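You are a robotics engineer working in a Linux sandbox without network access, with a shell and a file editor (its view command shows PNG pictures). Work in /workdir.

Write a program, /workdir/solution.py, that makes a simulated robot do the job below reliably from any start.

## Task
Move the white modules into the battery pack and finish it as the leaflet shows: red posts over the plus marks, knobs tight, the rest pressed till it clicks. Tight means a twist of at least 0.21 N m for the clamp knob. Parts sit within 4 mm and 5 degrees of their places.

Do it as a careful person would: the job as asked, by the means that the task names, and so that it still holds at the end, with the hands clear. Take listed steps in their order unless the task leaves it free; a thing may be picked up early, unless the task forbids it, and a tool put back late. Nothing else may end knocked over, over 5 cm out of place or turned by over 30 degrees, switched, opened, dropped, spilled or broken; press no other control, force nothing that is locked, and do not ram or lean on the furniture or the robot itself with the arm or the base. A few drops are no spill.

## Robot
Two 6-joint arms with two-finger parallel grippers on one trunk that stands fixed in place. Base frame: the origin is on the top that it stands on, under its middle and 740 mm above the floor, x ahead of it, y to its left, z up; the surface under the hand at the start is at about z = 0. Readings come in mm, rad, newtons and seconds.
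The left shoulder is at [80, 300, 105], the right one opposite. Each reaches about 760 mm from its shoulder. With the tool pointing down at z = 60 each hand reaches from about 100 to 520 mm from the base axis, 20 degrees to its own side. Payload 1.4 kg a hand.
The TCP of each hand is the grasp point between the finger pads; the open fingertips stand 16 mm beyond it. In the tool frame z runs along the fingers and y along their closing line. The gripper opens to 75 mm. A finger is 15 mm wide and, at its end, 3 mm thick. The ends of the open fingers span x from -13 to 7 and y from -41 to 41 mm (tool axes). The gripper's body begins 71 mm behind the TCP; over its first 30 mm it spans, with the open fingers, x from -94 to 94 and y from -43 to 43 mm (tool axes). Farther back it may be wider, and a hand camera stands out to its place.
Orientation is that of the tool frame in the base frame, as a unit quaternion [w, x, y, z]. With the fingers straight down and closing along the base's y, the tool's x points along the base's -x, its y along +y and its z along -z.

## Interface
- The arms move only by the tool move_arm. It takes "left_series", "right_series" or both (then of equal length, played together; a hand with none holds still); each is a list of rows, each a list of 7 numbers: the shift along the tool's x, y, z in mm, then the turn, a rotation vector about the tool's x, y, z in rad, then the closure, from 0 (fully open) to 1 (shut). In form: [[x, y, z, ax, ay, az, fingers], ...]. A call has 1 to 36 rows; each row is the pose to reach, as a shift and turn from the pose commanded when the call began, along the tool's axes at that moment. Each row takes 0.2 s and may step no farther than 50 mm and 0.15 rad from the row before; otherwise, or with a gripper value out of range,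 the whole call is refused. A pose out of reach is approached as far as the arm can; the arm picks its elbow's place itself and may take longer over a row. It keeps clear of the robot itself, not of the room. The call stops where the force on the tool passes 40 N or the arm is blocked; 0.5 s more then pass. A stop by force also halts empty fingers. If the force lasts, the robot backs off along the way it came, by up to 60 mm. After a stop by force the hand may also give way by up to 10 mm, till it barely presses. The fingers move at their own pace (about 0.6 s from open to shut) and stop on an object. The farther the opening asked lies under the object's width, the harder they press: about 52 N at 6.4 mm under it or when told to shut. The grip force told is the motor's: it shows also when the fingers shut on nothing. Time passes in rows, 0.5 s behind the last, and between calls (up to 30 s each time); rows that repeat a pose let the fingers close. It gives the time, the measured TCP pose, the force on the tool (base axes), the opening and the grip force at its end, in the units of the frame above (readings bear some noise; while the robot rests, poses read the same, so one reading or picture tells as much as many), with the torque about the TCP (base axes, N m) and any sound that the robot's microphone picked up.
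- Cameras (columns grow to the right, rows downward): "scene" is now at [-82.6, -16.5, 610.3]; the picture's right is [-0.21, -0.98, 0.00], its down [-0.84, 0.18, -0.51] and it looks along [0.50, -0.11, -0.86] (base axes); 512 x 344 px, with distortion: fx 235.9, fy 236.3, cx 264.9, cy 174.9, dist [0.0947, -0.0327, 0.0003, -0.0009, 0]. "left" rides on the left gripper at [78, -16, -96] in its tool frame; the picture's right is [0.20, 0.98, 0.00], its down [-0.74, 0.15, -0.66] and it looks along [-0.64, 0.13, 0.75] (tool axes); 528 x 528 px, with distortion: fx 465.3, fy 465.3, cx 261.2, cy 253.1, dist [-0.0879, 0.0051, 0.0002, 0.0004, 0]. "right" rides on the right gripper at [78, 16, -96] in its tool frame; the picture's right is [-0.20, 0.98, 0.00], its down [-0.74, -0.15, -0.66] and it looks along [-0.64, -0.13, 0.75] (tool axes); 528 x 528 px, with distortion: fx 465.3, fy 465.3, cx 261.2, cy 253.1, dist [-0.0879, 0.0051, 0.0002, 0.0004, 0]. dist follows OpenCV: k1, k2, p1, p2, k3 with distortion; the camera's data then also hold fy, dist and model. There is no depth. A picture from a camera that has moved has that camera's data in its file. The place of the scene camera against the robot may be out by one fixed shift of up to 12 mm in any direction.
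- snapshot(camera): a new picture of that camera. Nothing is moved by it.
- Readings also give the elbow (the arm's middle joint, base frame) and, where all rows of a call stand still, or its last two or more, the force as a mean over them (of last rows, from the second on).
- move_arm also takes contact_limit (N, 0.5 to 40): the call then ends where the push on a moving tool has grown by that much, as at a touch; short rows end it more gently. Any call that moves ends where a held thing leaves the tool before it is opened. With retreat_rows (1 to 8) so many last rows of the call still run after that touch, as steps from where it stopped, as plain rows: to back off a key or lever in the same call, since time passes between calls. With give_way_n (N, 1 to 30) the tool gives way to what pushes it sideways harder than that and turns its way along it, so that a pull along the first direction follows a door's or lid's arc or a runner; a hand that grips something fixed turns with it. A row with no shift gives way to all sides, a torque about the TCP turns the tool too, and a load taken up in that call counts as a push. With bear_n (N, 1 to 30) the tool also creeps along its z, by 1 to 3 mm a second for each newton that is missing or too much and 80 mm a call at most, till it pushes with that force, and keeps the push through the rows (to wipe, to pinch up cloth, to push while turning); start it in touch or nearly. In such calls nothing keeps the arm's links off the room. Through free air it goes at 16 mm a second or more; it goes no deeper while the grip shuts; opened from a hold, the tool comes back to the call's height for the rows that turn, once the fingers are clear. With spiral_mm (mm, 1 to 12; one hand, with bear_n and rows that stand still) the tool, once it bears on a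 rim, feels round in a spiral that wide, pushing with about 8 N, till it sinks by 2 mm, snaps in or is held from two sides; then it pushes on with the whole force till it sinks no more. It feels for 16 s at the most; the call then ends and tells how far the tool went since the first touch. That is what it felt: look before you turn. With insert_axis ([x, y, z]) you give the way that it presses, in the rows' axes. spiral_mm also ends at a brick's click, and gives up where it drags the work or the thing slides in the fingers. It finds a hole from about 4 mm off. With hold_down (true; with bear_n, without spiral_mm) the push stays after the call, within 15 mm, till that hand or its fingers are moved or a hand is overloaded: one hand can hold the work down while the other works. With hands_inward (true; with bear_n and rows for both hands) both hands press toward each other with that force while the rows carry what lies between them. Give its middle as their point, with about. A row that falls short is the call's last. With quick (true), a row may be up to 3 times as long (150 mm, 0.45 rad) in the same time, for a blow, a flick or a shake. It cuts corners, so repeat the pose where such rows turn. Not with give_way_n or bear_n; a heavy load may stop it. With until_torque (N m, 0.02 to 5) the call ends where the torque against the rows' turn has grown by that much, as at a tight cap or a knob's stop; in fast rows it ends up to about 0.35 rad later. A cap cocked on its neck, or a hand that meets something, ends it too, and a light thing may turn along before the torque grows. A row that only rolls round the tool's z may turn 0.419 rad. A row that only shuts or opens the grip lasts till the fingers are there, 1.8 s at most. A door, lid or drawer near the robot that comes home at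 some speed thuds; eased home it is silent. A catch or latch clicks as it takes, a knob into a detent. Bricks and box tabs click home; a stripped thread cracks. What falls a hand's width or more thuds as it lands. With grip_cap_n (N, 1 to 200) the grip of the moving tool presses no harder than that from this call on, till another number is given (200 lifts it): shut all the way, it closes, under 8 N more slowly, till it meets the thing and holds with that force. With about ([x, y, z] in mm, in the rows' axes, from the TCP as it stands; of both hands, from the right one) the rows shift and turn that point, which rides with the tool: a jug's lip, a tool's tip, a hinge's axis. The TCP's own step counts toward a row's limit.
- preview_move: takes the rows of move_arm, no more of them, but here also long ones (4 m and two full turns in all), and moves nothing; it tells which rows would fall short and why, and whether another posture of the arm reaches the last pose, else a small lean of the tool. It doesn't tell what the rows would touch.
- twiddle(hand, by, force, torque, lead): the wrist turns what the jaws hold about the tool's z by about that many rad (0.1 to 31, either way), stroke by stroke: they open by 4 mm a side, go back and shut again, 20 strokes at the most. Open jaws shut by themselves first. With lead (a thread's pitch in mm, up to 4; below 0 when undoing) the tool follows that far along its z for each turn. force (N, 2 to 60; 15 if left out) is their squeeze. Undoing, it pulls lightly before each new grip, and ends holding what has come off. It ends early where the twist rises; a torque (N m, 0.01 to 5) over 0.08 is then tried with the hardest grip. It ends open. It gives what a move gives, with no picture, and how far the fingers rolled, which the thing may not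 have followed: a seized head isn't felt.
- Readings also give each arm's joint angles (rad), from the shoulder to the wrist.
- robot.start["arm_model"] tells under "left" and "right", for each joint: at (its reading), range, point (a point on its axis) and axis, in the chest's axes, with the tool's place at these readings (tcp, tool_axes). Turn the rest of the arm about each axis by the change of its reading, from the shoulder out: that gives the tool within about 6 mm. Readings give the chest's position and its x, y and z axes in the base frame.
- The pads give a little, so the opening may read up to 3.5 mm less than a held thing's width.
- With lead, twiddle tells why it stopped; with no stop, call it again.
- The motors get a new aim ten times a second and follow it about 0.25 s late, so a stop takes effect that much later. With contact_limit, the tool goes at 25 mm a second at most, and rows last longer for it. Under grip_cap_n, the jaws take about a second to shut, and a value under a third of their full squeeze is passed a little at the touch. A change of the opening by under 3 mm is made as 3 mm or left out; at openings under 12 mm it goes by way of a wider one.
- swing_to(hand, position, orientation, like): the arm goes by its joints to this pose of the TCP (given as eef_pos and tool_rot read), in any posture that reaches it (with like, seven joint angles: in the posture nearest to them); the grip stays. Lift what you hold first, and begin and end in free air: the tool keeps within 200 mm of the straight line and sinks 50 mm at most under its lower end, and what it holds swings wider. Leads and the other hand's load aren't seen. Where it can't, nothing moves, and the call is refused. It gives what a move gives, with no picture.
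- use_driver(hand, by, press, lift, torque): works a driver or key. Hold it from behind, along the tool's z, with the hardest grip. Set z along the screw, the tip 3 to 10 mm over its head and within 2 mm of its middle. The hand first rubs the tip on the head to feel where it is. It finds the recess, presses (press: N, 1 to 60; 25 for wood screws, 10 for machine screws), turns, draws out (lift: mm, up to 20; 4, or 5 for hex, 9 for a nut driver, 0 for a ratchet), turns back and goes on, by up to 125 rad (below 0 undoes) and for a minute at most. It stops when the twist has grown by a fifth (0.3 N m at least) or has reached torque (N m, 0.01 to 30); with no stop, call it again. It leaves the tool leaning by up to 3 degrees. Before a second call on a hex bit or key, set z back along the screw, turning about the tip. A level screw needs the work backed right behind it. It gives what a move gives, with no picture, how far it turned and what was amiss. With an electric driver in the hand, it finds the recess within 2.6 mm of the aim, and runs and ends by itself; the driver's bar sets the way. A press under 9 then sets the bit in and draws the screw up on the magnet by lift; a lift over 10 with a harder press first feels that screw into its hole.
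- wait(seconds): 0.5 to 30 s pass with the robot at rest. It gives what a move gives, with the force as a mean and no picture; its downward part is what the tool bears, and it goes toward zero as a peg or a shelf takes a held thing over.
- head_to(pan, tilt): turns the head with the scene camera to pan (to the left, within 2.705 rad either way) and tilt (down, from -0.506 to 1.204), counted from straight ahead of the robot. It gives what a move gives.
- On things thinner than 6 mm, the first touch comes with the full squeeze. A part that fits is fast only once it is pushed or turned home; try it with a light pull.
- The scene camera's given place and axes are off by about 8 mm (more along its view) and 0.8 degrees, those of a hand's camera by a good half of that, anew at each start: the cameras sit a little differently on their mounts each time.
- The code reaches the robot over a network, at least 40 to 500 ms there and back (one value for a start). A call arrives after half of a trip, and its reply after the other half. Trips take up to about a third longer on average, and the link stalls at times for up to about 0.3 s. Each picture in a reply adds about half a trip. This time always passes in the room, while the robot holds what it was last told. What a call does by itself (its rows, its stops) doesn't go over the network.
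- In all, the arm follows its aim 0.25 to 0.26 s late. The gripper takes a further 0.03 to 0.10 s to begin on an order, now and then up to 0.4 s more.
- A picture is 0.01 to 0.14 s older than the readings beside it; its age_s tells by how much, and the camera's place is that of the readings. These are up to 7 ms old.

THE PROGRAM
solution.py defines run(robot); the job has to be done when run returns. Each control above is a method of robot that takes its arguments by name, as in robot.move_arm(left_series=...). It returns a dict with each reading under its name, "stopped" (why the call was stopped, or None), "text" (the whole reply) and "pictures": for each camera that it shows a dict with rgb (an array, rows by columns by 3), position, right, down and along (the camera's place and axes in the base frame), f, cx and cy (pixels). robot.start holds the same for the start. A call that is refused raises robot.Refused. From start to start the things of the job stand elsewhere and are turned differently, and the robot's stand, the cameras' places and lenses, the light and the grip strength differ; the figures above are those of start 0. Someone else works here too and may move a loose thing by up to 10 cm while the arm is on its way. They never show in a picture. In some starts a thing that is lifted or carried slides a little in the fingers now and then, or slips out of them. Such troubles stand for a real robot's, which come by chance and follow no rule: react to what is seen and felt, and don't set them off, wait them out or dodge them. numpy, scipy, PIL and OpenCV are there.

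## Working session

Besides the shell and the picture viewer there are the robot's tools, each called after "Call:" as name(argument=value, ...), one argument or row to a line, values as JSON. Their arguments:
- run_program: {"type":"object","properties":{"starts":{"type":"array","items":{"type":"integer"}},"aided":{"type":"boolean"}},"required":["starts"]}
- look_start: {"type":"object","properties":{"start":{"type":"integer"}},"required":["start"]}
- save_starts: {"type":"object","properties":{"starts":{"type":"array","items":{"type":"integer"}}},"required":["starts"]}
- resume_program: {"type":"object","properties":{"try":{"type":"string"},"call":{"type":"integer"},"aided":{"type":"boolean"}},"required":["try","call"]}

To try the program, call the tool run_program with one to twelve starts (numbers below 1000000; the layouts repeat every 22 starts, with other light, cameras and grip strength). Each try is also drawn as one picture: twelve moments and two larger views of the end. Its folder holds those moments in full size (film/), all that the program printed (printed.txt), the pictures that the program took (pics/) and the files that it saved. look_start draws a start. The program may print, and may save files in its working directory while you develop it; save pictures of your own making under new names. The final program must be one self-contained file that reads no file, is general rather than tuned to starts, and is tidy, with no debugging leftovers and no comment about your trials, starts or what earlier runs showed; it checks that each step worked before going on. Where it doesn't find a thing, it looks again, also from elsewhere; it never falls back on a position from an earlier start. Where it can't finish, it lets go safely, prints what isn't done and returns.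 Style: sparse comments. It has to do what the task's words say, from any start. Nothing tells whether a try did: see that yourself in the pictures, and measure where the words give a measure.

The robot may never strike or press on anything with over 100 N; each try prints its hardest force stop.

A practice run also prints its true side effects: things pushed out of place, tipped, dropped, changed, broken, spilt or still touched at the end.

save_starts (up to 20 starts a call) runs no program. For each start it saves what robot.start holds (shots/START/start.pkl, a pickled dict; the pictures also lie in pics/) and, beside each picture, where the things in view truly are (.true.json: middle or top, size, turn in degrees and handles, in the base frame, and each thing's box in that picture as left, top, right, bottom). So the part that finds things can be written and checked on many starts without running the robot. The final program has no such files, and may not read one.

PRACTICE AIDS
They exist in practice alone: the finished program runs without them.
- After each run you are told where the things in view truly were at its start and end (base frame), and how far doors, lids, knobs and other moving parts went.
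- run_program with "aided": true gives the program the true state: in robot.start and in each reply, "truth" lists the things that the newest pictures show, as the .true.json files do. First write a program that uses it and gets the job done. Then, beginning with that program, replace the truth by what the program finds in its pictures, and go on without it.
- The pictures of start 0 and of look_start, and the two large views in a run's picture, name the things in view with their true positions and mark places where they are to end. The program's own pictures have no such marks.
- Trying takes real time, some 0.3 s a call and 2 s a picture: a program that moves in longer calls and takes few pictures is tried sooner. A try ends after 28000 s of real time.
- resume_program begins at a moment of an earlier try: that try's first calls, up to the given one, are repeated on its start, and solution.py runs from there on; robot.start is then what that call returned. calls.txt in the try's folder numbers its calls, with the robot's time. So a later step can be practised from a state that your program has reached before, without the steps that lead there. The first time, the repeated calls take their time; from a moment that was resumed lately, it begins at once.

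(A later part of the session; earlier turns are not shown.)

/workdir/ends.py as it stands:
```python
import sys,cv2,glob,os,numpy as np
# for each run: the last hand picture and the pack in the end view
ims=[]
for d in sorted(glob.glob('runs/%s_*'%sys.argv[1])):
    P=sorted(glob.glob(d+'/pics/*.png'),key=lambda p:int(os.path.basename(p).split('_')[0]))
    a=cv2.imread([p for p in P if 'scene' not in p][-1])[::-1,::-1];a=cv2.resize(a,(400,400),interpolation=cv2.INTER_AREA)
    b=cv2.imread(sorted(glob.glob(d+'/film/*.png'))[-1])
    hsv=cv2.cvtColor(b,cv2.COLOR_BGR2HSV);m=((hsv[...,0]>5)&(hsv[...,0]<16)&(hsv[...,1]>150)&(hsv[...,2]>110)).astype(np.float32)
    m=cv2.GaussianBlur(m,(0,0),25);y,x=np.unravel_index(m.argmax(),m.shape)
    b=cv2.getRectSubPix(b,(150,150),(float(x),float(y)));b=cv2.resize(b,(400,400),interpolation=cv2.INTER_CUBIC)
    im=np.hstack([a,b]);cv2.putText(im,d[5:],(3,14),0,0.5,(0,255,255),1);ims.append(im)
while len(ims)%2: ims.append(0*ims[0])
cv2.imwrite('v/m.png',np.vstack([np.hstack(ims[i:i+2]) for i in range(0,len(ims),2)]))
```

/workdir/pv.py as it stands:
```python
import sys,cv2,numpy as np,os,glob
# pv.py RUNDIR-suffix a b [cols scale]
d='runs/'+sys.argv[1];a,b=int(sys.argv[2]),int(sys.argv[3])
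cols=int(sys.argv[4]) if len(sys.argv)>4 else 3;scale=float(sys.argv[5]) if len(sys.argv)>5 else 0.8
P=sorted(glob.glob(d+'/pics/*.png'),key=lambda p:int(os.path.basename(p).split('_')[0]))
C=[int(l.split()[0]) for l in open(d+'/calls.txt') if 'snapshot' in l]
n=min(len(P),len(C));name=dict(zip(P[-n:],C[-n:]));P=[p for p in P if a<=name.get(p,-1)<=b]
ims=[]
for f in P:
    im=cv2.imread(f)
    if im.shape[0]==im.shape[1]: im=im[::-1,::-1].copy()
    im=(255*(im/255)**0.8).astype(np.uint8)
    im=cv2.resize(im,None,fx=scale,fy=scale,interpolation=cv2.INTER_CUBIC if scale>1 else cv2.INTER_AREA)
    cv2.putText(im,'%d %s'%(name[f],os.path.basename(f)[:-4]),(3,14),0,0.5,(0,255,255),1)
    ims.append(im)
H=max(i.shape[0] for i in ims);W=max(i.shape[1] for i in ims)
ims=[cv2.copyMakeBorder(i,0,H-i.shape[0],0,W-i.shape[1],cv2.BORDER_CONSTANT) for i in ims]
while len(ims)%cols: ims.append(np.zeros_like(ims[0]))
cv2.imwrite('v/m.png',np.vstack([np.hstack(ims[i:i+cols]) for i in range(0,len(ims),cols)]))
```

Call:
run_program(
  starts=[207,208,209,210,211,212,213,214,215,216,227,228],
)

```text
start 207: the program ran to its end; ended at 1916 s after 814 calls; force stops 0; side effects: none; picture: runs/063_start207/film.png
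truly, at the start (base frame, mm): pack chassis middle [339.0, 79.0, 42.0], turned -91.0 degrees; pack module middle [221.0, 360.0, 36.0], turned -87.0 degrees; pack module middle [207.0, 456.0, 36.0], turned -92.0 degrees; pack module middle [495.0, 361.0, 36.0], turned -99.0 degrees; pack module middle [368.0, 448.0, 36.0], turned -77.0 degrees; cooling spacer middle [467.0, -149.0, 47.0], turned -89.0 degrees; cooling spacer middle [468.0, -193.0, 47.0], turned -89.0 degrees; cooling spacer middle [469.0, -237.0, 47.0], turned -89.0 degrees; cooling spacer middle [469.0, -281.0, 47.0], turned -89.0 degrees; cooling spacer middle [470.0, -325.0, 47.0], turned -89.0 degrees; clamp frame middle [509.0, 109.0, 18.0], turned -90.0 degrees; clamp knob middle [250.0, -267.0, 15.0], turned 83.0 degrees; clamp knob middle [155.0, -13.0, 15.0], turned 39.0 degrees; busbar link middle [326.0, -282.0, 9.0], turned 44.0 degrees; busbar link middle [449.0, -405.0, 9.0], turned 27.0 degrees; busbar link middle [181.0, -190.0, 9.0], turned 20.0 degrees
truly, at the end (base frame, mm): pack chassis middle [339.0, 79.0, 42.0], turned -91.0 degrees; pack module middle [364.0, 112.0, 46.0], turned 89.0 degrees; pack module middle [363.0, 45.0, 46.0], turned -91.0 degrees; pack module middle [361.0, -20.0, 46.0], turned 89.0 degrees; pack module middle [366.0, 178.0, 46.0], turned -91.0 degrees; cooling spacer middle [362.0, -54.0, 51.0], turned -91.0 degrees; cooling spacer middle [364.0, 145.0, 51.0], turned 88.0 degrees; cooling spacer middle [363.0, 79.0, 51.0], turned -90.0 degrees; cooling spacer middle [362.0, 13.0, 51.0], turned -91.0 degrees; cooling spacer middle [366.0, 211.0, 51.0], turned 88.0 degrees; clamp frame middle [362.0, 80.0, 72.0], turned -91.0 degrees; clamp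 knob middle [360.0, -81.0, 91.0], turned -140.0 degrees; clamp knob middle [366.0, 239.0, 91.0], turned 14.0 degrees; busbar link middle [320.0, 80.0, 80.0], turned 89.0 degrees; busbar link middle [405.0, 12.0, 80.0], turned 88.0 degrees; busbar link middle [408.0, 144.0, 80.0], turned 88.0 degrees
Mishap: the module is not where it was
The pack is finished.

start 208: the program ran to its end; ended at 2033 s after 794 calls; force stops 0; side effects: none; picture: runs/063_start208/film.png
truly, at the start (base frame, mm): pack chassis middle [280.0, 16.0, 42.0], turned 109.0 degrees; pack module middle [283.0, 264.0, 36.0], turned -84.0 degrees; pack module middle [278.0, 353.0, 36.0], turned -97.0 degrees; pack module middle [431.0, 257.0, 36.0], turned -94.0 degrees; pack module middle [432.0, 340.0, 36.0], turned -93.0 degrees; cooling spacer middle [454.0, -217.0, 47.0], turned -84.0 degrees; cooling spacer middle [459.0, -261.0, 47.0], turned -84.0 degrees; cooling spacer middle [464.0, -304.0, 47.0], turned -84.0 degrees; cooling spacer middle [469.0, -348.0, 47.0], turned -84.0 degrees; cooling spacer middle [473.0, -392.0, 47.0], turned -84.0 degrees; clamp frame middle [492.0, 11.0, 18.0], turned -87.0 degrees; clamp knob middle [106.0, -433.0, 15.0], turned -137.0 degrees; busbar link middle [377.0, -469.0, 9.0], turned 150.0 degrees; busbar link middle [44.0, -161.0, 9.0], turned -22.0 degrees; busbar link middle [313.0, -328.0, 9.0], turned 96.0 degrees; terminal cap middle [242.0, -543.0, 11.0], turned -51.0 degrees
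truly, at the end (base frame, mm): pack chassis middle [280.0, 16.0, 42.0], turned 109.0 degrees; pack module middle [248.0, 40.0, 46.0], turned 109.0 degrees; pack module middle [227.0, 103.0, 46.0], turned -71.0 degrees; pack module middle [268.0, -22.0, 46.0], turned -71.0 degrees; pack module middle [290.0, -84.0, 46.0], turned 109.0 degrees; cooling spacer middle [300.0, -116.0, 51.0], turned -71.0 degrees; cooling spacer middle [279.0, -53.0, 51.0], turned -71.0 degrees; cooling spacer middle [216.0, 134.0, 51.0], turned -71.0 degrees; cooling spacer middle [236.0, 73.0, 51.0], turned -71.0 degrees; cooling spacer middle [258.0, 8.0, 51.0], turned -71.0 degrees; clamp frame middle [259.0, 10.0, 72.0], turned -71.0 degrees; clamp knob middle [309.0, -143.0, 91.0], turned -171.0 degrees; clamp knob middle [207.0, 160.0, 91.0], turned -117.0 degrees; busbar link middle [238.0, -67.0, 80.0], turned -71.0 degrees; busbar link middle [196.0, 58.0, 80.0], turned -71.0 degrees; busbar link middle [298.0, 23.0, 80.0], turned -72.0 degrees
Mishap: stopped in row 12 (right hand): the held thing left the tool
Mishap: no clamp frame was found within reach
Mishap: no clamp frame was found within reach
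Mishap: the fingers do not get round the busbar link
Mishap: the fingers do not get round the busbar link
Mishap: no free way for the right arm
The pack is finished.

start 209: the program ran to its end; ended at 1998 s after 849 calls; force stops 0; side effects: none; picture: runs/063_start209/film.png
truly, at the start (base frame, mm): pack chassis middle [331.0, 147.0, 42.0], turned -92.0 degrees; pack module middle [173.0, 340.0, 36.0], turned -8.0 degrees; pack module middle [391.0, 443.0, 36.0], turned 123.0 degrees; pack module middle [510.0, 430.0, 36.0], turned 4.0 degrees; pack module middle [653.0, 496.0, 36.0], turned 64.0 degrees; cooling spacer middle [433.0, -137.0, 47.0], turned -126.0 degrees; cooling spacer middle [407.0, -173.0, 47.0], turned -126.0 degrees; cooling spacer middle [381.0, -208.0, 47.0], turned -126.0 degrees; cooling spacer middle [355.0, -244.0, 47.0], turned -126.0 degrees; cooling spacer middle [329.0, -279.0, 47.0], turned -126.0 degrees; clamp frame middle [504.0, 150.0, 18.0], turned -86.0 degrees; clamp knob middle [221.0, -122.0, 15.0], turned -87.0 degrees; clamp knob middle [662.0, -171.0, 15.0], turned -4.0 degrees; busbar link middle [123.0, -15.0, 9.0], turned -32.0 degrees; busbar link middle [142.0, 171.0, 9.0], turned -130.0 degrees; busbar link middle [189.0, -321.0, 9.0], turned -149.0 degrees
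truly, at the end (base frame, mm): pack chassis middle [331.0, 147.0, 42.0], turned -92.0 degrees; pack module middle [359.0, 246.0, 46.0], turned -92.0 degrees; pack module middle [355.0, 180.0, 46.0], turned 88.0 degrees; pack module middle [353.0, 113.0, 46.0], turned -92.0 degrees; pack module middle [351.0, 47.0, 46.0], turned 88.0 degrees; cooling spacer middle [360.0, 278.0, 51.0], turned -93.0 degrees; cooling spacer middle [353.0, 80.0, 51.0], turned -92.0 degrees; cooling spacer middle [350.0, 14.0, 51.0], turned -92.0 degrees; cooling spacer middle [355.0, 146.0, 51.0], turned -92.0 degrees; cooling spacer middle [357.0, 212.0, 51.0], turned -93.0 degrees; clamp frame middle [353.0, 147.0, 72.0], turned -92.0 degrees; clamp knob middle [361.0, 306.0, 91.0], turned 40.0 degrees; clamp knob middle [349.0, -14.0, 91.0], turned 23.0 degrees; busbar link middle [312.0, 148.0, 80.0], turned -92.0 degrees; busbar link middle [400.0, 210.0, 80.0], turned 87.0 degrees; busbar link middle [395.0, 79.0, 80.0], turned 89.0 degrees
Mishap: stopped in row 16 (left hand): the held thing left the tool
Mishap: stopped in row 7 (right hand): the held thing left the tool
The pack is finished.

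start 210: the program ran to its end; ended at 1760 s after 757 calls; force stops 0; side effects: none; picture: runs/063_start210/film.png
truly, at the start (base frame, mm): pack chassis middle [332.0, -266.0, 42.0], turned -88.0 degrees; pack module middle [286.0, 42.0, 36.0], turned -135.0 degrees; pack module middle [437.0, -9.0, 36.0], turned -96.0 degrees; pack module middle [331.0, 280.0, 36.0], turned -66.0 degrees; pack module middle [64.0, -125.0, 36.0], turned 2.0 degrees; cooling spacer middle [435.0, -496.0, 47.0], turned -97.0 degrees; cooling spacer middle [430.0, -540.0, 47.0], turned -97.0 degrees; cooling spacer middle [425.0, -583.0, 47.0], turned -97.0 degrees; cooling spacer middle [420.0, -627.0, 47.0], turned -97.0 degrees; cooling spacer middle [415.0, -671.0, 47.0], turned -97.0 degrees; clamp frame middle [500.0, -240.0, 18.0], turned -89.0 degrees; clamp knob middle [255.0, -617.0, 15.0], turned -14.0 degrees; clamp knob middle [193.0, -394.0, 15.0], turned 27.0 degrees; busbar link middle [276.0, -673.0, 9.0], turned 174.0 degrees; busbar link middle [281.0, -523.0, 9.0], turned 33.0 degrees; busbar link middle [74.0, -598.0, 9.0], turned -86.0 degrees
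truly, at the end (base frame, mm): pack chassis middle [332.0, -266.0, 42.0], turned -88.0 degrees; pack module middle [352.0, -165.0, 46.0], turned -88.0 degrees; pack module middle [358.0, -298.0, 46.0], turned -88.0 degrees; pack module middle [355.0, -232.0, 46.0], turned 92.0 degrees; pack module middle [361.0, -363.0, 46.0], turned 92.0 degrees; cooling spacer middle [356.0, -264.0, 51.0], turned -88.0 degrees; cooling spacer middle [354.0, -198.0, 51.0], turned -87.0 degrees; cooling spacer middle [361.0, -395.0, 51.0], turned -87.0 degrees; cooling spacer middle [359.0, -330.0, 51.0], turned -87.0 degrees; cooling spacer middle [351.0, -132.0, 51.0], turned -88.0 degrees; clamp frame middle [356.0, -265.0, 72.0], turned -88.0 degrees; clamp knob middle [363.0, -425.0, 91.0], turned -94.0 degrees; clamp knob middle [349.0, -105.0, 91.0], turned -145.0 degrees; busbar link middle [401.0, -329.0, 80.0], turned -88.0 degrees; busbar link middle [396.0, -197.0, 80.0], turned 93.0 degrees; busbar link middle [313.0, -267.0, 80.0], turned 93.0 degrees
The pack is finished.

start 211: the program ran to its end; ended at 1945 s after 818 calls; force stops 0; side effects: none; picture: runs/063_start211/film.png
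truly, at the start (base frame, mm): pack chassis middle [321.0, 150.0, 42.0], turned -90.0 degrees; pack module middle [143.0, 411.0, 36.0], turned 12.0 degrees; pack module middle [272.0, 696.0, 36.0], turned -77.0 degrees; pack module middle [361.0, 396.0, 36.0], turned -87.0 degrees; pack module middle [503.0, 450.0, 36.0], turned -82.0 degrees; cooling spacer middle [429.0, -102.0, 47.0], turned -119.0 degrees; cooling spacer middle [408.0, -141.0, 47.0], turned -119.0 degrees; cooling spacer middle [387.0, -179.0, 47.0], turned -119.0 degrees; cooling spacer middle [365.0, -218.0, 47.0], turned -119.0 degrees; cooling spacer middle [344.0, -257.0, 47.0], turned -119.0 degrees; clamp frame middle [479.0, 145.0, 18.0], turned -88.0 degrees; clamp knob middle [583.0, -140.0, 15.0], turned -64.0 degrees; clamp knob middle [255.0, -93.0, 15.0], turned -79.0 degrees; busbar link middle [333.0, -390.0, 9.0], turned -122.0 degrees; busbar link middle [112.0, -72.0, 9.0], turned -9.0 degrees; busbar link middle [120.0, 153.0, 9.0], turned -19.0 degrees
truly, at the end (base frame, mm): pack chassis middle [321.0, 150.0, 42.0], turned -90.0 degrees; pack module middle [344.0, 50.0, 46.0], turned 90.0 degrees; pack module middle [344.0, 116.0, 46.0], turned -90.0 degrees; pack module middle [344.0, 248.0, 46.0], turned -90.0 degrees; pack module middle [345.0, 182.0, 46.0], turned 90.0 degrees; cooling spacer middle [346.0, 84.0, 51.0], turned -90.0 degrees; cooling spacer middle [345.0, 281.0, 51.0], turned -91.0 degrees; cooling spacer middle [346.0, 214.0, 51.0], turned -90.0 degrees; cooling spacer middle [346.0, 17.0, 51.0], turned -90.0 degrees; cooling spacer middle [345.0, 149.0, 51.0], turned 90.0 degrees; clamp frame middle [344.0, 150.0, 72.0], turned -90.0 degrees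; clamp knob middle [345.0, -10.0, 91.0], turned -79.0 degrees; clamp knob middle [345.0, 310.0, 91.0], turned 170.0 degrees; busbar link middle [388.0, 84.0, 80.0], turned -90.0 degrees; busbar link middle [388.0, 216.0, 80.0], turned 91.0 degrees; busbar link middle [302.0, 150.0, 80.0], turned -91.0 degrees
The pack is finished.

start 212: the program ran to its end; ended at 647 s after 245 calls; force stops 0; side effects: none; picture: runs/063_start212/film.png
truly, at the start (base frame, mm): pack chassis middle [334.0, 279.0, 42.0], turned -88.0 degrees; pack module middle [154.0, 597.0, 36.0], turned -27.0 degrees; pack module middle [295.0, 586.0, 36.0], turned 81.0 degrees; pack module middle [429.0, 506.0, 36.0], turned -87.0 degrees; pack module middle [639.0, 540.0, 36.0], turned -1.0 degrees; cooling spacer middle [395.0, -2.0, 47.0], turned -90.0 degrees; cooling spacer middle [395.0, -46.0, 47.0], turned -90.0 degrees; cooling spacer middle [395.0, -90.0, 47.0], turned -90.0 degrees; cooling spacer middle [396.0, -134.0, 47.0], turned -90.0 degrees; cooling spacer middle [396.0, -178.0, 47.0], turned -90.0 degrees; clamp frame middle [498.0, 269.0, 18.0], turned -85.0 degrees; clamp knob middle [222.0, -172.0, 15.0], turned 58.0 degrees; clamp knob middle [383.0, -279.0, 15.0], turned 75.0 degrees; busbar link middle [290.0, -46.0, 9.0], turned -121.0 degrees; busbar link middle [72.0, 83.0, 9.0], turned -109.0 degrees; busbar link middle [162.0, -58.0, 9.0], turned 69.0 degrees
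truly, at the end (base frame, mm): pack chassis middle [334.0, 279.0, 42.0], turned -88.0 degrees; pack module middle [154.0, 597.0, 36.0], turned -27.0 degrees; pack module middle [288.0, 543.0, 36.0], turned 81.0 degrees; pack module middle [430.0, 508.0, 36.0], turned -89.0 degrees; pack module middle [639.0, 540.0, 36.0], turned -1.0 degrees; cooling spacer middle [395.0, -2.0, 47.0], turned -90.0 degrees; cooling spacer middle [395.0, -46.0, 47.0], turned -90.0 degrees; cooling spacer middle [395.0, -90.0, 47.0], turned -90.0 degrees; cooling spacer middle [396.0, -134.0, 47.0], turned -90.0 degrees; cooling spacer middle [396.0, -178.0, 47.0], turned -90.0 degrees; clamp frame middle [498.0, 269.0, 18.0], turned -85.0 degrees; clamp knob middle [222.0, -172.0, 15.0], turned 58.0 degrees; clamp knob middle [383.0, -279.0, 15.0], turned 75.0 degrees; busbar link middle [290.0, -46.0, 9.0], turned -121.0 degrees; busbar link middle [72.0, 83.0, 9.0], turned -109.0 degrees; busbar link middle [162.0, -58.0, 9.0], turned 69.0 degrees
Mishap: stopped in row 9 (left hand): the held thing left the tool
Mishap: the module was missed
Mishap: the module was missed
Mishap: the module was missed
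Mishap: the module was missed
Mishap: the module was missed
Mishap: the module was missed
Mishap: the module was missed
Mishap: the module was missed
Mishap: the module was missed
Mishap: the module was missed
Mishap: the module was missed
Mishap: the module was missed
Mishap: the module was missed
Mishap: the module was missed
Mishap: the module was missed
Mishap: the module was missed
Mishap: the module was missed
Mishap: the module was missed
Not done: module, module, module, module, cooling spacer, cooling spacer, cooling spacer, cooling spacer, cooling spacer, clamp frame, clamp knob, clamp knob, busbar link, busbar link, busbar link, red cap, black cap, cell monitor, service plug

start 213: the program ran to its end; ended at 2098 s after 889 calls; force stops 0; side effects: none; picture: runs/063_start213/film.png
truly, at the start (base frame, mm): pack chassis middle [295.0, 252.0, 42.0], turned -95.0 degrees; pack module middle [217.0, 576.0, 36.0], turned 92.0 degrees; pack module middle [330.0, 768.0, 36.0], turned 99.0 degrees; pack module middle [254.0, 490.0, 36.0], turned -104.0 degrees; pack module middle [370.0, 600.0, 36.0], turned 96.0 degrees; cooling spacer middle [438.0, -23.0, 47.0], turned -83.0 degrees; cooling spacer middle [443.0, -67.0, 47.0], turned -83.0 degrees; cooling spacer middle [448.0, -110.0, 47.0], turned -83.0 degrees; cooling spacer middle [453.0, -154.0, 47.0], turned -83.0 degrees; cooling spacer middle [459.0, -198.0, 47.0], turned -83.0 degrees; clamp frame middle [513.0, 251.0, 18.0], turned -91.0 degrees; clamp knob middle [418.0, -286.0, 15.0], turned -98.0 degrees; clamp knob middle [537.0, -83.0, 15.0], turned -69.0 degrees; busbar link middle [277.0, -116.0, 9.0], turned -91.0 degrees; busbar link middle [111.0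, -127.0, 9.0], turned -152.0 degrees; busbar link middle [109.0, -33.0, 9.0], turned 95.0 degrees
truly, at the end (base frame, mm): pack chassis middle [295.0, 252.0, 42.0], turned -95.0 degrees; pack module middle [310.0, 151.0, 46.0], turned 85.0 degrees; pack module middle [316.0, 217.0, 46.0], turned -95.0 degrees; pack module middle [329.0, 349.0, 46.0], turned -95.0 degrees; pack module middle [321.0, 282.0, 46.0], turned 84.0 degrees; cooling spacer middle [331.0, 381.0, 51.0], turned -96.0 degrees; cooling spacer middle [312.0, 183.0, 51.0], turned -96.0 degrees; cooling spacer middle [305.0, 118.0, 51.0], turned -96.0 degrees; cooling spacer middle [325.0, 314.0, 51.0], turned -96.0 degrees; cooling spacer middle [318.0, 249.0, 51.0], turned 84.0 degrees; clamp frame middle [319.0, 250.0, 72.0], turned -95.0 degrees; clamp knob middle [334.0, 409.0, 91.0], turned 72.0 degrees; clamp knob middle [304.0, 91.0, 91.0], turned -98.0 degrees; busbar link middle [276.0, 254.0, 80.0], turned -95.0 degrees; busbar link middle [355.0, 180.0, 80.0], turned -96.0 degrees; busbar link middle [368.0, 312.0, 80.0], turned 84.0 degrees
Mishap: stopped in row 6 (left hand): the held thing left the tool
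Mishap: the module is not where it was
Mishap: the cell monitor has shifted in the fingers
The pack is finished.

start 214: the program ran to its end; ended at 1904 s after 821 calls; force stops 0; side effects: none; picture: runs/063_start214/film.png
truly, at the start (base frame, mm): pack chassis middle [329.0, 146.0, 42.0], turned -89.0 degrees; pack module middle [223.0, 446.0, 36.0], turned 88.0 degrees; pack module middle [610.0, 609.0, 36.0], turned -158.0 degrees; pack module middle [467.0, 399.0, 36.0], turned -89.0 degrees; pack module middle [471.0, 500.0, 36.0], turned -87.0 degrees; cooling spacer middle [445.0, -76.0, 47.0], turned -98.0 degrees; cooling spacer middle [439.0, -120.0, 47.0], turned -98.0 degrees; cooling spacer middle [432.0, -164.0, 47.0], turned -98.0 degrees; cooling spacer middle [426.0, -207.0, 47.0], turned -98.0 degrees; cooling spacer middle [420.0, -251.0, 47.0], turned -98.0 degrees; clamp frame middle [509.0, 146.0, 18.0], turned -90.0 degrees; clamp knob middle [272.0, -193.0, 15.0], turned -120.0 degrees; clamp knob middle [495.0, -388.0, 15.0], turned 14.0 degrees; busbar link middle [303.0, -99.0, 9.0], turned -113.0 degrees; busbar link middle [262.0, -387.0, 9.0], turned -177.0 degrees; busbar link middle [104.0, 40.0, 9.0], turned 154.0 degrees
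truly, at the end (base frame, mm): pack chassis middle [329.0, 146.0, 42.0], turned -89.0 degrees; pack module middle [352.0, 179.0, 46.0], turned 91.0 degrees; pack module middle [354.0, 47.0, 46.0], turned 91.0 degrees; pack module middle [350.0, 245.0, 46.0], turned -89.0 degrees; pack module middle [353.0, 113.0, 46.0], turned -89.0 degrees; cooling spacer middle [350.0, 277.0, 51.0], turned -90.0 degrees; cooling spacer middle [351.0, 211.0, 51.0], turned -90.0 degrees; cooling spacer middle [356.0, 14.0, 51.0], turned -88.0 degrees; cooling spacer middle [354.0, 80.0, 51.0], turned -88.0 degrees; cooling spacer middle [352.0, 145.0, 51.0], turned 90.0 degrees; clamp frame middle [351.0, 147.0, 72.0], turned -89.0 degrees; clamp knob middle [350.0, 306.0, 91.0], turned -170.0 degrees; clamp knob middle [356.0, -14.0, 91.0], turned 39.0 degrees; busbar link middle [397.0, 81.0, 80.0], turned -89.0 degrees; busbar link middle [394.0, 213.0, 80.0], turned -89.0 degrees; busbar link middle [310.0, 145.0, 80.0], turned 91.0 degrees
Mishap: the clamp knob is not where it was
The pack is finished.

start 215: the program ran to its end; ended at 2345 s after 978 calls; force stops 0; side effects: none; picture: runs/063_start215/film.png
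truly, at the start (base frame, mm): pack chassis middle [310.0, 48.0, 42.0], turned -92.0 degrees; pack module middle [274.0, 302.0, 36.0], turned 87.0 degrees; pack module middle [301.0, 390.0, 36.0], turned -80.0 degrees; pack module middle [472.0, 293.0, 36.0], turned -100.0 degrees; pack module middle [514.0, 414.0, 36.0], turned -3.0 degrees; cooling spacer middle [481.0, -185.0, 47.0], turned -89.0 degrees; cooling spacer middle [482.0, -229.0, 47.0], turned -89.0 degrees; cooling spacer middle [482.0, -273.0, 47.0], turned -89.0 degrees; cooling spacer middle [483.0, -317.0, 47.0], turned -89.0 degrees; cooling spacer middle [483.0, -361.0, 47.0], turned -89.0 degrees; clamp frame middle [507.0, 34.0, 18.0], turned -94.0 degrees; clamp knob middle [275.0, -199.0, 15.0], turned -110.0 degrees; busbar link middle [137.0, -49.0, 9.0], turned -60.0 degrees; busbar link middle [92.0, -154.0, 9.0], turned 55.0 degrees; busbar link middle [603.0, -277.0, 9.0], turned -21.0 degrees; terminal cap middle [359.0, -275.0, 11.0], turned -110.0 degrees
truly, at the end (base frame, mm): pack chassis middle [310.0, 48.0, 42.0], turned -92.0 degrees; pack module middle [335.0, 81.0, 46.0], turned 88.0 degrees; pack module middle [338.0, 147.0, 46.0], turned -92.0 degrees; pack module middle [333.0, 15.0, 46.0], turned -92.0 degrees; pack module middle [330.0, -51.0, 46.0], turned 88.0 degrees; cooling spacer middle [337.0, 179.0, 51.0], turned 87.0 degrees; cooling spacer middle [335.0, 113.0, 51.0], turned -92.0 degrees; cooling spacer middle [333.0, 48.0, 51.0], turned -92.0 degrees; cooling spacer middle [331.0, -19.0, 51.0], turned -92.0 degrees; cooling spacer middle [329.0, -84.0, 51.0], turned -92.0 degrees; clamp frame middle [334.0, 49.0, 72.0], turned -92.0 degrees;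 clamp knob middle [329.0, -112.0, 91.0], turned -133.0 degrees; clamp knob middle [339.0, 208.0, 91.0], turned 71.0 degrees; busbar link middle [291.0, 49.0, 80.0], turned -92.0 degrees; busbar link middle [379.0, 112.0, 80.0], turned 87.0 degrees; busbar link middle [375.0, -20.0, 80.0], turned 88.0 degrees
Mishap: the service plug does not sit in its place
The pack is finished.

start 216: the program ran to its end; ended at 1904 s after 803 calls; force stops 0; side effects: none; picture: runs/063_start216/film.png
truly, at the start (base frame, mm): pack chassis middle [280.0, -127.0, 42.0], turned -91.0 degrees; pack module middle [249.0, 110.0, 36.0], turned -86.0 degrees; pack module middle [301.0, 200.0, 36.0], turned -87.0 degrees; pack module middle [460.0, 117.0, 36.0], turned -82.0 degrees; pack module middle [442.0, 203.0, 36.0], turned -98.0 degrees; cooling spacer middle [475.0, -364.0, 47.0], turned -91.0 degrees; cooling spacer middle [474.0, -408.0, 47.0], turned -91.0 degrees; cooling spacer middle [473.0, -452.0, 47.0], turned -91.0 degrees; cooling spacer middle [472.0, -496.0, 47.0], turned -91.0 degrees; cooling spacer middle [471.0, -540.0, 47.0], turned -91.0 degrees; clamp frame middle [500.0, -149.0, 18.0], turned -93.0 degrees; clamp knob middle [376.0, -580.0, 15.0], turned -176.0 degrees; clamp knob middle [247.0, -572.0, 15.0], turned -160.0 degrees; busbar link middle [226.0, -473.0, 9.0], turned 30.0 degrees; busbar link middle [316.0, -407.0, 9.0], turned 176.0 degrees; busbar link middle [454.0, -640.0, 9.0], turned 90.0 degrees
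truly, at the end (base frame, mm): pack chassis middle [280.0, -127.0, 42.0], turned -91.0 degrees; pack module middle [304.0, -160.0, 46.0], turned -91.0 degrees; pack module middle [306.0, -28.0, 46.0], turned -91.0 degrees; pack module middle [305.0, -95.0, 46.0], turned 89.0 degrees; pack module middle [302.0, -226.0, 46.0], turned 89.0 degrees; cooling spacer middle [306.0, -63.0, 51.0], turned -91.0 degrees; cooling spacer middle [301.0, -259.0, 51.0], turned -91.0 degrees; cooling spacer middle [305.0, -128.0, 51.0], turned -91.0 degrees; cooling spacer middle [303.0, -194.0, 51.0], turned -91.0 degrees; cooling spacer middle [307.0, 4.0, 51.0], turned -91.0 degrees; clamp frame middle [305.0, -128.0, 72.0], turned -92.0 degrees; clamp knob middle [308.0, 32.0, 91.0], turned 141.0 degrees; clamp knob middle [300.0, -288.0, 91.0], turned -169.0 degrees; busbar link middle [345.0, -195.0, 80.0], turned -92.0 degrees; busbar link middle [261.0, -127.0, 80.0], turned -91.0 degrees; busbar link middle [349.0, -63.0, 80.0], turned -91.0 degrees
The pack is finished.

start 227: the program ran to its end; ended at 1887 s after 818 calls; force stops 0; side effects: none; picture: runs/063_start227/film.png
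truly, at the start (base frame, mm): pack chassis middle [272.0, 122.0, 42.0], turned 89.0 degrees; pack module middle [199.0, 427.0, 36.0], turned -109.0 degrees; pack module middle [306.0, 401.0, 36.0], turned 3.0 degrees; pack module middle [437.0, 379.0, 36.0], turned -87.0 degrees; pack module middle [541.0, 487.0, 36.0], turned -91.0 degrees; cooling spacer middle [485.0, -73.0, 47.0], turned -95.0 degrees; cooling spacer middle [482.0, -117.0, 47.0], turned -95.0 degrees; cooling spacer middle [478.0, -161.0, 47.0], turned -95.0 degrees; cooling spacer middle [474.0, -205.0, 47.0], turned -95.0 degrees; cooling spacer middle [470.0, -249.0, 47.0], turned -95.0 degrees; clamp frame middle [476.0, 151.0, 18.0], turned -85.0 degrees; clamp knob middle [91.0, -100.0, 15.0], turned -37.0 degrees; clamp knob middle [321.0, -372.0, 15.0], turned -159.0 degrees; busbar link middle [261.0, -104.0, 9.0], turned -23.0 degrees; busbar link middle [259.0, -229.0, 9.0], turned -33.0 degrees; busbar link middle [357.0, -160.0, 9.0], turned -104.0 degrees
truly, at the end (base frame, mm): pack chassis middle [272.0, 122.0, 42.0], turned 89.0 degrees; pack module middle [250.0, 222.0, 46.0], turned -91.0 degrees; pack module middle [247.0, 90.0, 46.0], turned -91.0 degrees; pack module middle [247.0, 24.0, 46.0], turned 89.0 degrees; pack module middle [249.0, 156.0, 46.0], turned 89.0 degrees; cooling spacer middle [249.0, 190.0, 51.0], turned -92.0 degrees; cooling spacer middle [247.0, 56.0, 51.0], turned -91.0 degrees; cooling spacer middle [245.0, -11.0, 51.0], turned -91.0 degrees; cooling spacer middle [248.0, 122.0, 51.0], turned -91.0 degrees; cooling spacer middle [250.0, 255.0, 51.0], turned 88.0 degrees; clamp frame middle [249.0, 124.0, 72.0], turned -91.0 degrees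; clamp knob middle [250.0, 282.0, 91.0], turned 139.0 degrees; clamp knob middle [245.0, -37.0, 91.0], turned -73.0 degrees; busbar link middle [291.0, 122.0, 80.0], turned -92.0 degrees; busbar link middle [206.0, 189.0, 80.0], turned 89.0 degrees; busbar link middle [204.0, 57.0, 80.0], turned -90.0 degrees
The pack is finished.

start 228: the program ran to its end; ended at 1841 s after 767 calls; force stops 0; side effects: none; picture: runs/063_start228/film.png
truly, at the start (base frame, mm): pack chassis middle [277.0, -45.0, 42.0], turned -91.0 degrees; pack module middle [256.0, 189.0, 36.0], turned -87.0 degrees; pack module middle [188.0, 292.0, 36.0], turned -96.0 degrees; pack module middle [407.0, 219.0, 36.0], turned -81.0 degrees; pack module middle [540.0, 329.0, 36.0], turned 151.0 degrees; cooling spacer middle [490.0, -306.0, 47.0], turned -111.0 degrees; cooling spacer middle [474.0, -347.0, 47.0], turned -111.0 degrees; cooling spacer middle [458.0, -388.0, 47.0], turned -111.0 degrees; cooling spacer middle [441.0, -429.0, 47.0], turned -111.0 degrees; cooling spacer middle [425.0, -470.0, 47.0], turned -111.0 degrees; clamp frame middle [445.0, -27.0, 18.0], turned -89.0 degrees; clamp knob middle [110.0, -430.0, 15.0], turned 113.0 degrees; clamp knob middle [246.0, -374.0, 15.0], turned -18.0 degrees; busbar link middle [182.0, -289.0, 9.0], turned -179.0 degrees; busbar link middle [232.0, -527.0, 9.0], turned 177.0 degrees; busbar link middle [255.0, -296.0, 9.0], turned -92.0 degrees
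truly, at the end (base frame, mm): pack chassis middle [277.0, -45.0, 42.0], turned -91.0 degrees; pack module middle [303.0, 54.0, 46.0], turned -91.0 degrees; pack module middle [299.0, -144.0, 46.0], turned 89.0 degrees; pack module middle [300.0, -79.0, 46.0], turned -91.0 degrees; pack module middle [301.0, -13.0, 46.0], turned 89.0 degrees; cooling spacer middle [300.0, -111.0, 51.0], turned -91.0 degrees; cooling spacer middle [302.0, 20.0, 51.0], turned -91.0 degrees; cooling spacer middle [301.0, -46.0, 51.0], turned -91.0 degrees; cooling spacer middle [304.0, 87.0, 51.0], turned -90.0 degrees; cooling spacer middle [298.0, -178.0, 51.0], turned -91.0 degrees; clamp frame middle [302.0, -46.0, 72.0], turned -91.0 degrees; clamp knob middle [304.0, 115.0, 91.0], turned -162.0 degrees; clamp knob middle [297.0, -205.0, 91.0], turned -88.0 degrees; busbar link middle [345.0, 20.0, 80.0], turned -91.0 degrees; busbar link middle [258.0, -44.0, 80.0], turned -91.0 degrees; busbar link middle [342.0, -112.0, 80.0], turned -91.0 degrees
The pack is finished.
```

```bash
cd /workdir; export OMP_NUM_THREADS=1 OPENBLAS_NUM_THREADS=1; python ends.py 063; cp v/m.png v/ends63.png; sed -n 40,100p runs/063_start212/calls.txt | awk '{printf "%s %s %s; ", $1,$2,$4}'; python pv.py runs/063_start212 45 100 6 0.5
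```

```text
40 151.6 move_arm; 41 151.8 snapshot; 42 156.1 move_arm; 43 156.3 snapshot; 44 160.8 move_arm; 45 161.0 snapshot; 46 165.6 move_arm; 47 171.4 move_arm; 48 171.6 snapshot; 49 177.6 move_arm; 50 182.9 move_arm; 51 183.1 snapshot; 52 188.3 move_arm; 53 188.5 snapshot; 54 193.7 move_arm; 55 193.9 snapshot; 56 198.5 move_arm; 57 198.7 snapshot; 58 203.2 move_arm; 59 207.2 move_arm; 60 207.4 snapshot; 61 211.8 move_arm; 62 217.0 move_arm; 63 217.3 snapshot; 64 219.8 move_arm; 65 219.9 snapshot; 66 223.0 move_arm; 67 223.2 snapshot; 68 225.1 move_arm; 69 227.1 move_arm; 70 227.3 snapshot; 71 230.2 move_arm; 72 231.4 swing_to; 73 232.5 move_arm; 74 236.3 move_arm; 75 236.5 snapshot; 76 244.0 move_arm; 77 244.2 snapshot; 78 246.6 move_arm; 79 246.8 snapshot; 80 249.6 move_arm; 81 249.8 snapshot; 82 251.7 move_arm; 83 252.8 move_arm; 84 256.9 move_arm; 85 262.4 move_arm; 86 262.6 snapshot; 87 265.1 move_arm; 88 265.3 snapshot; 89 268.1 move_arm; 90 268.3 snapshot; 91 270.2 move_arm; 92 271.1 move_arm; 93 275.2 move_arm; 94 285.8 move_arm; 95 286.0 snapshot; 96 288.5 move_arm; 97 288.7 snapshot; 98 291.7 move_arm; 99 291.9 snapshot; 100 293.8 move_arm; Traceback (most recent call last):
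  File "/workdir/pv.py", line 6, in <module>
    C=[int(l.split()[0]) for l in open(d+'/calls.txt') if 'snapshot' in l]
                                  ~~~~^^^^^^^^^^^^^^^^
FileNotFoundError: [Errno 2] No such file or directory: 'runs/runs/063_start212/calls.txt'
```

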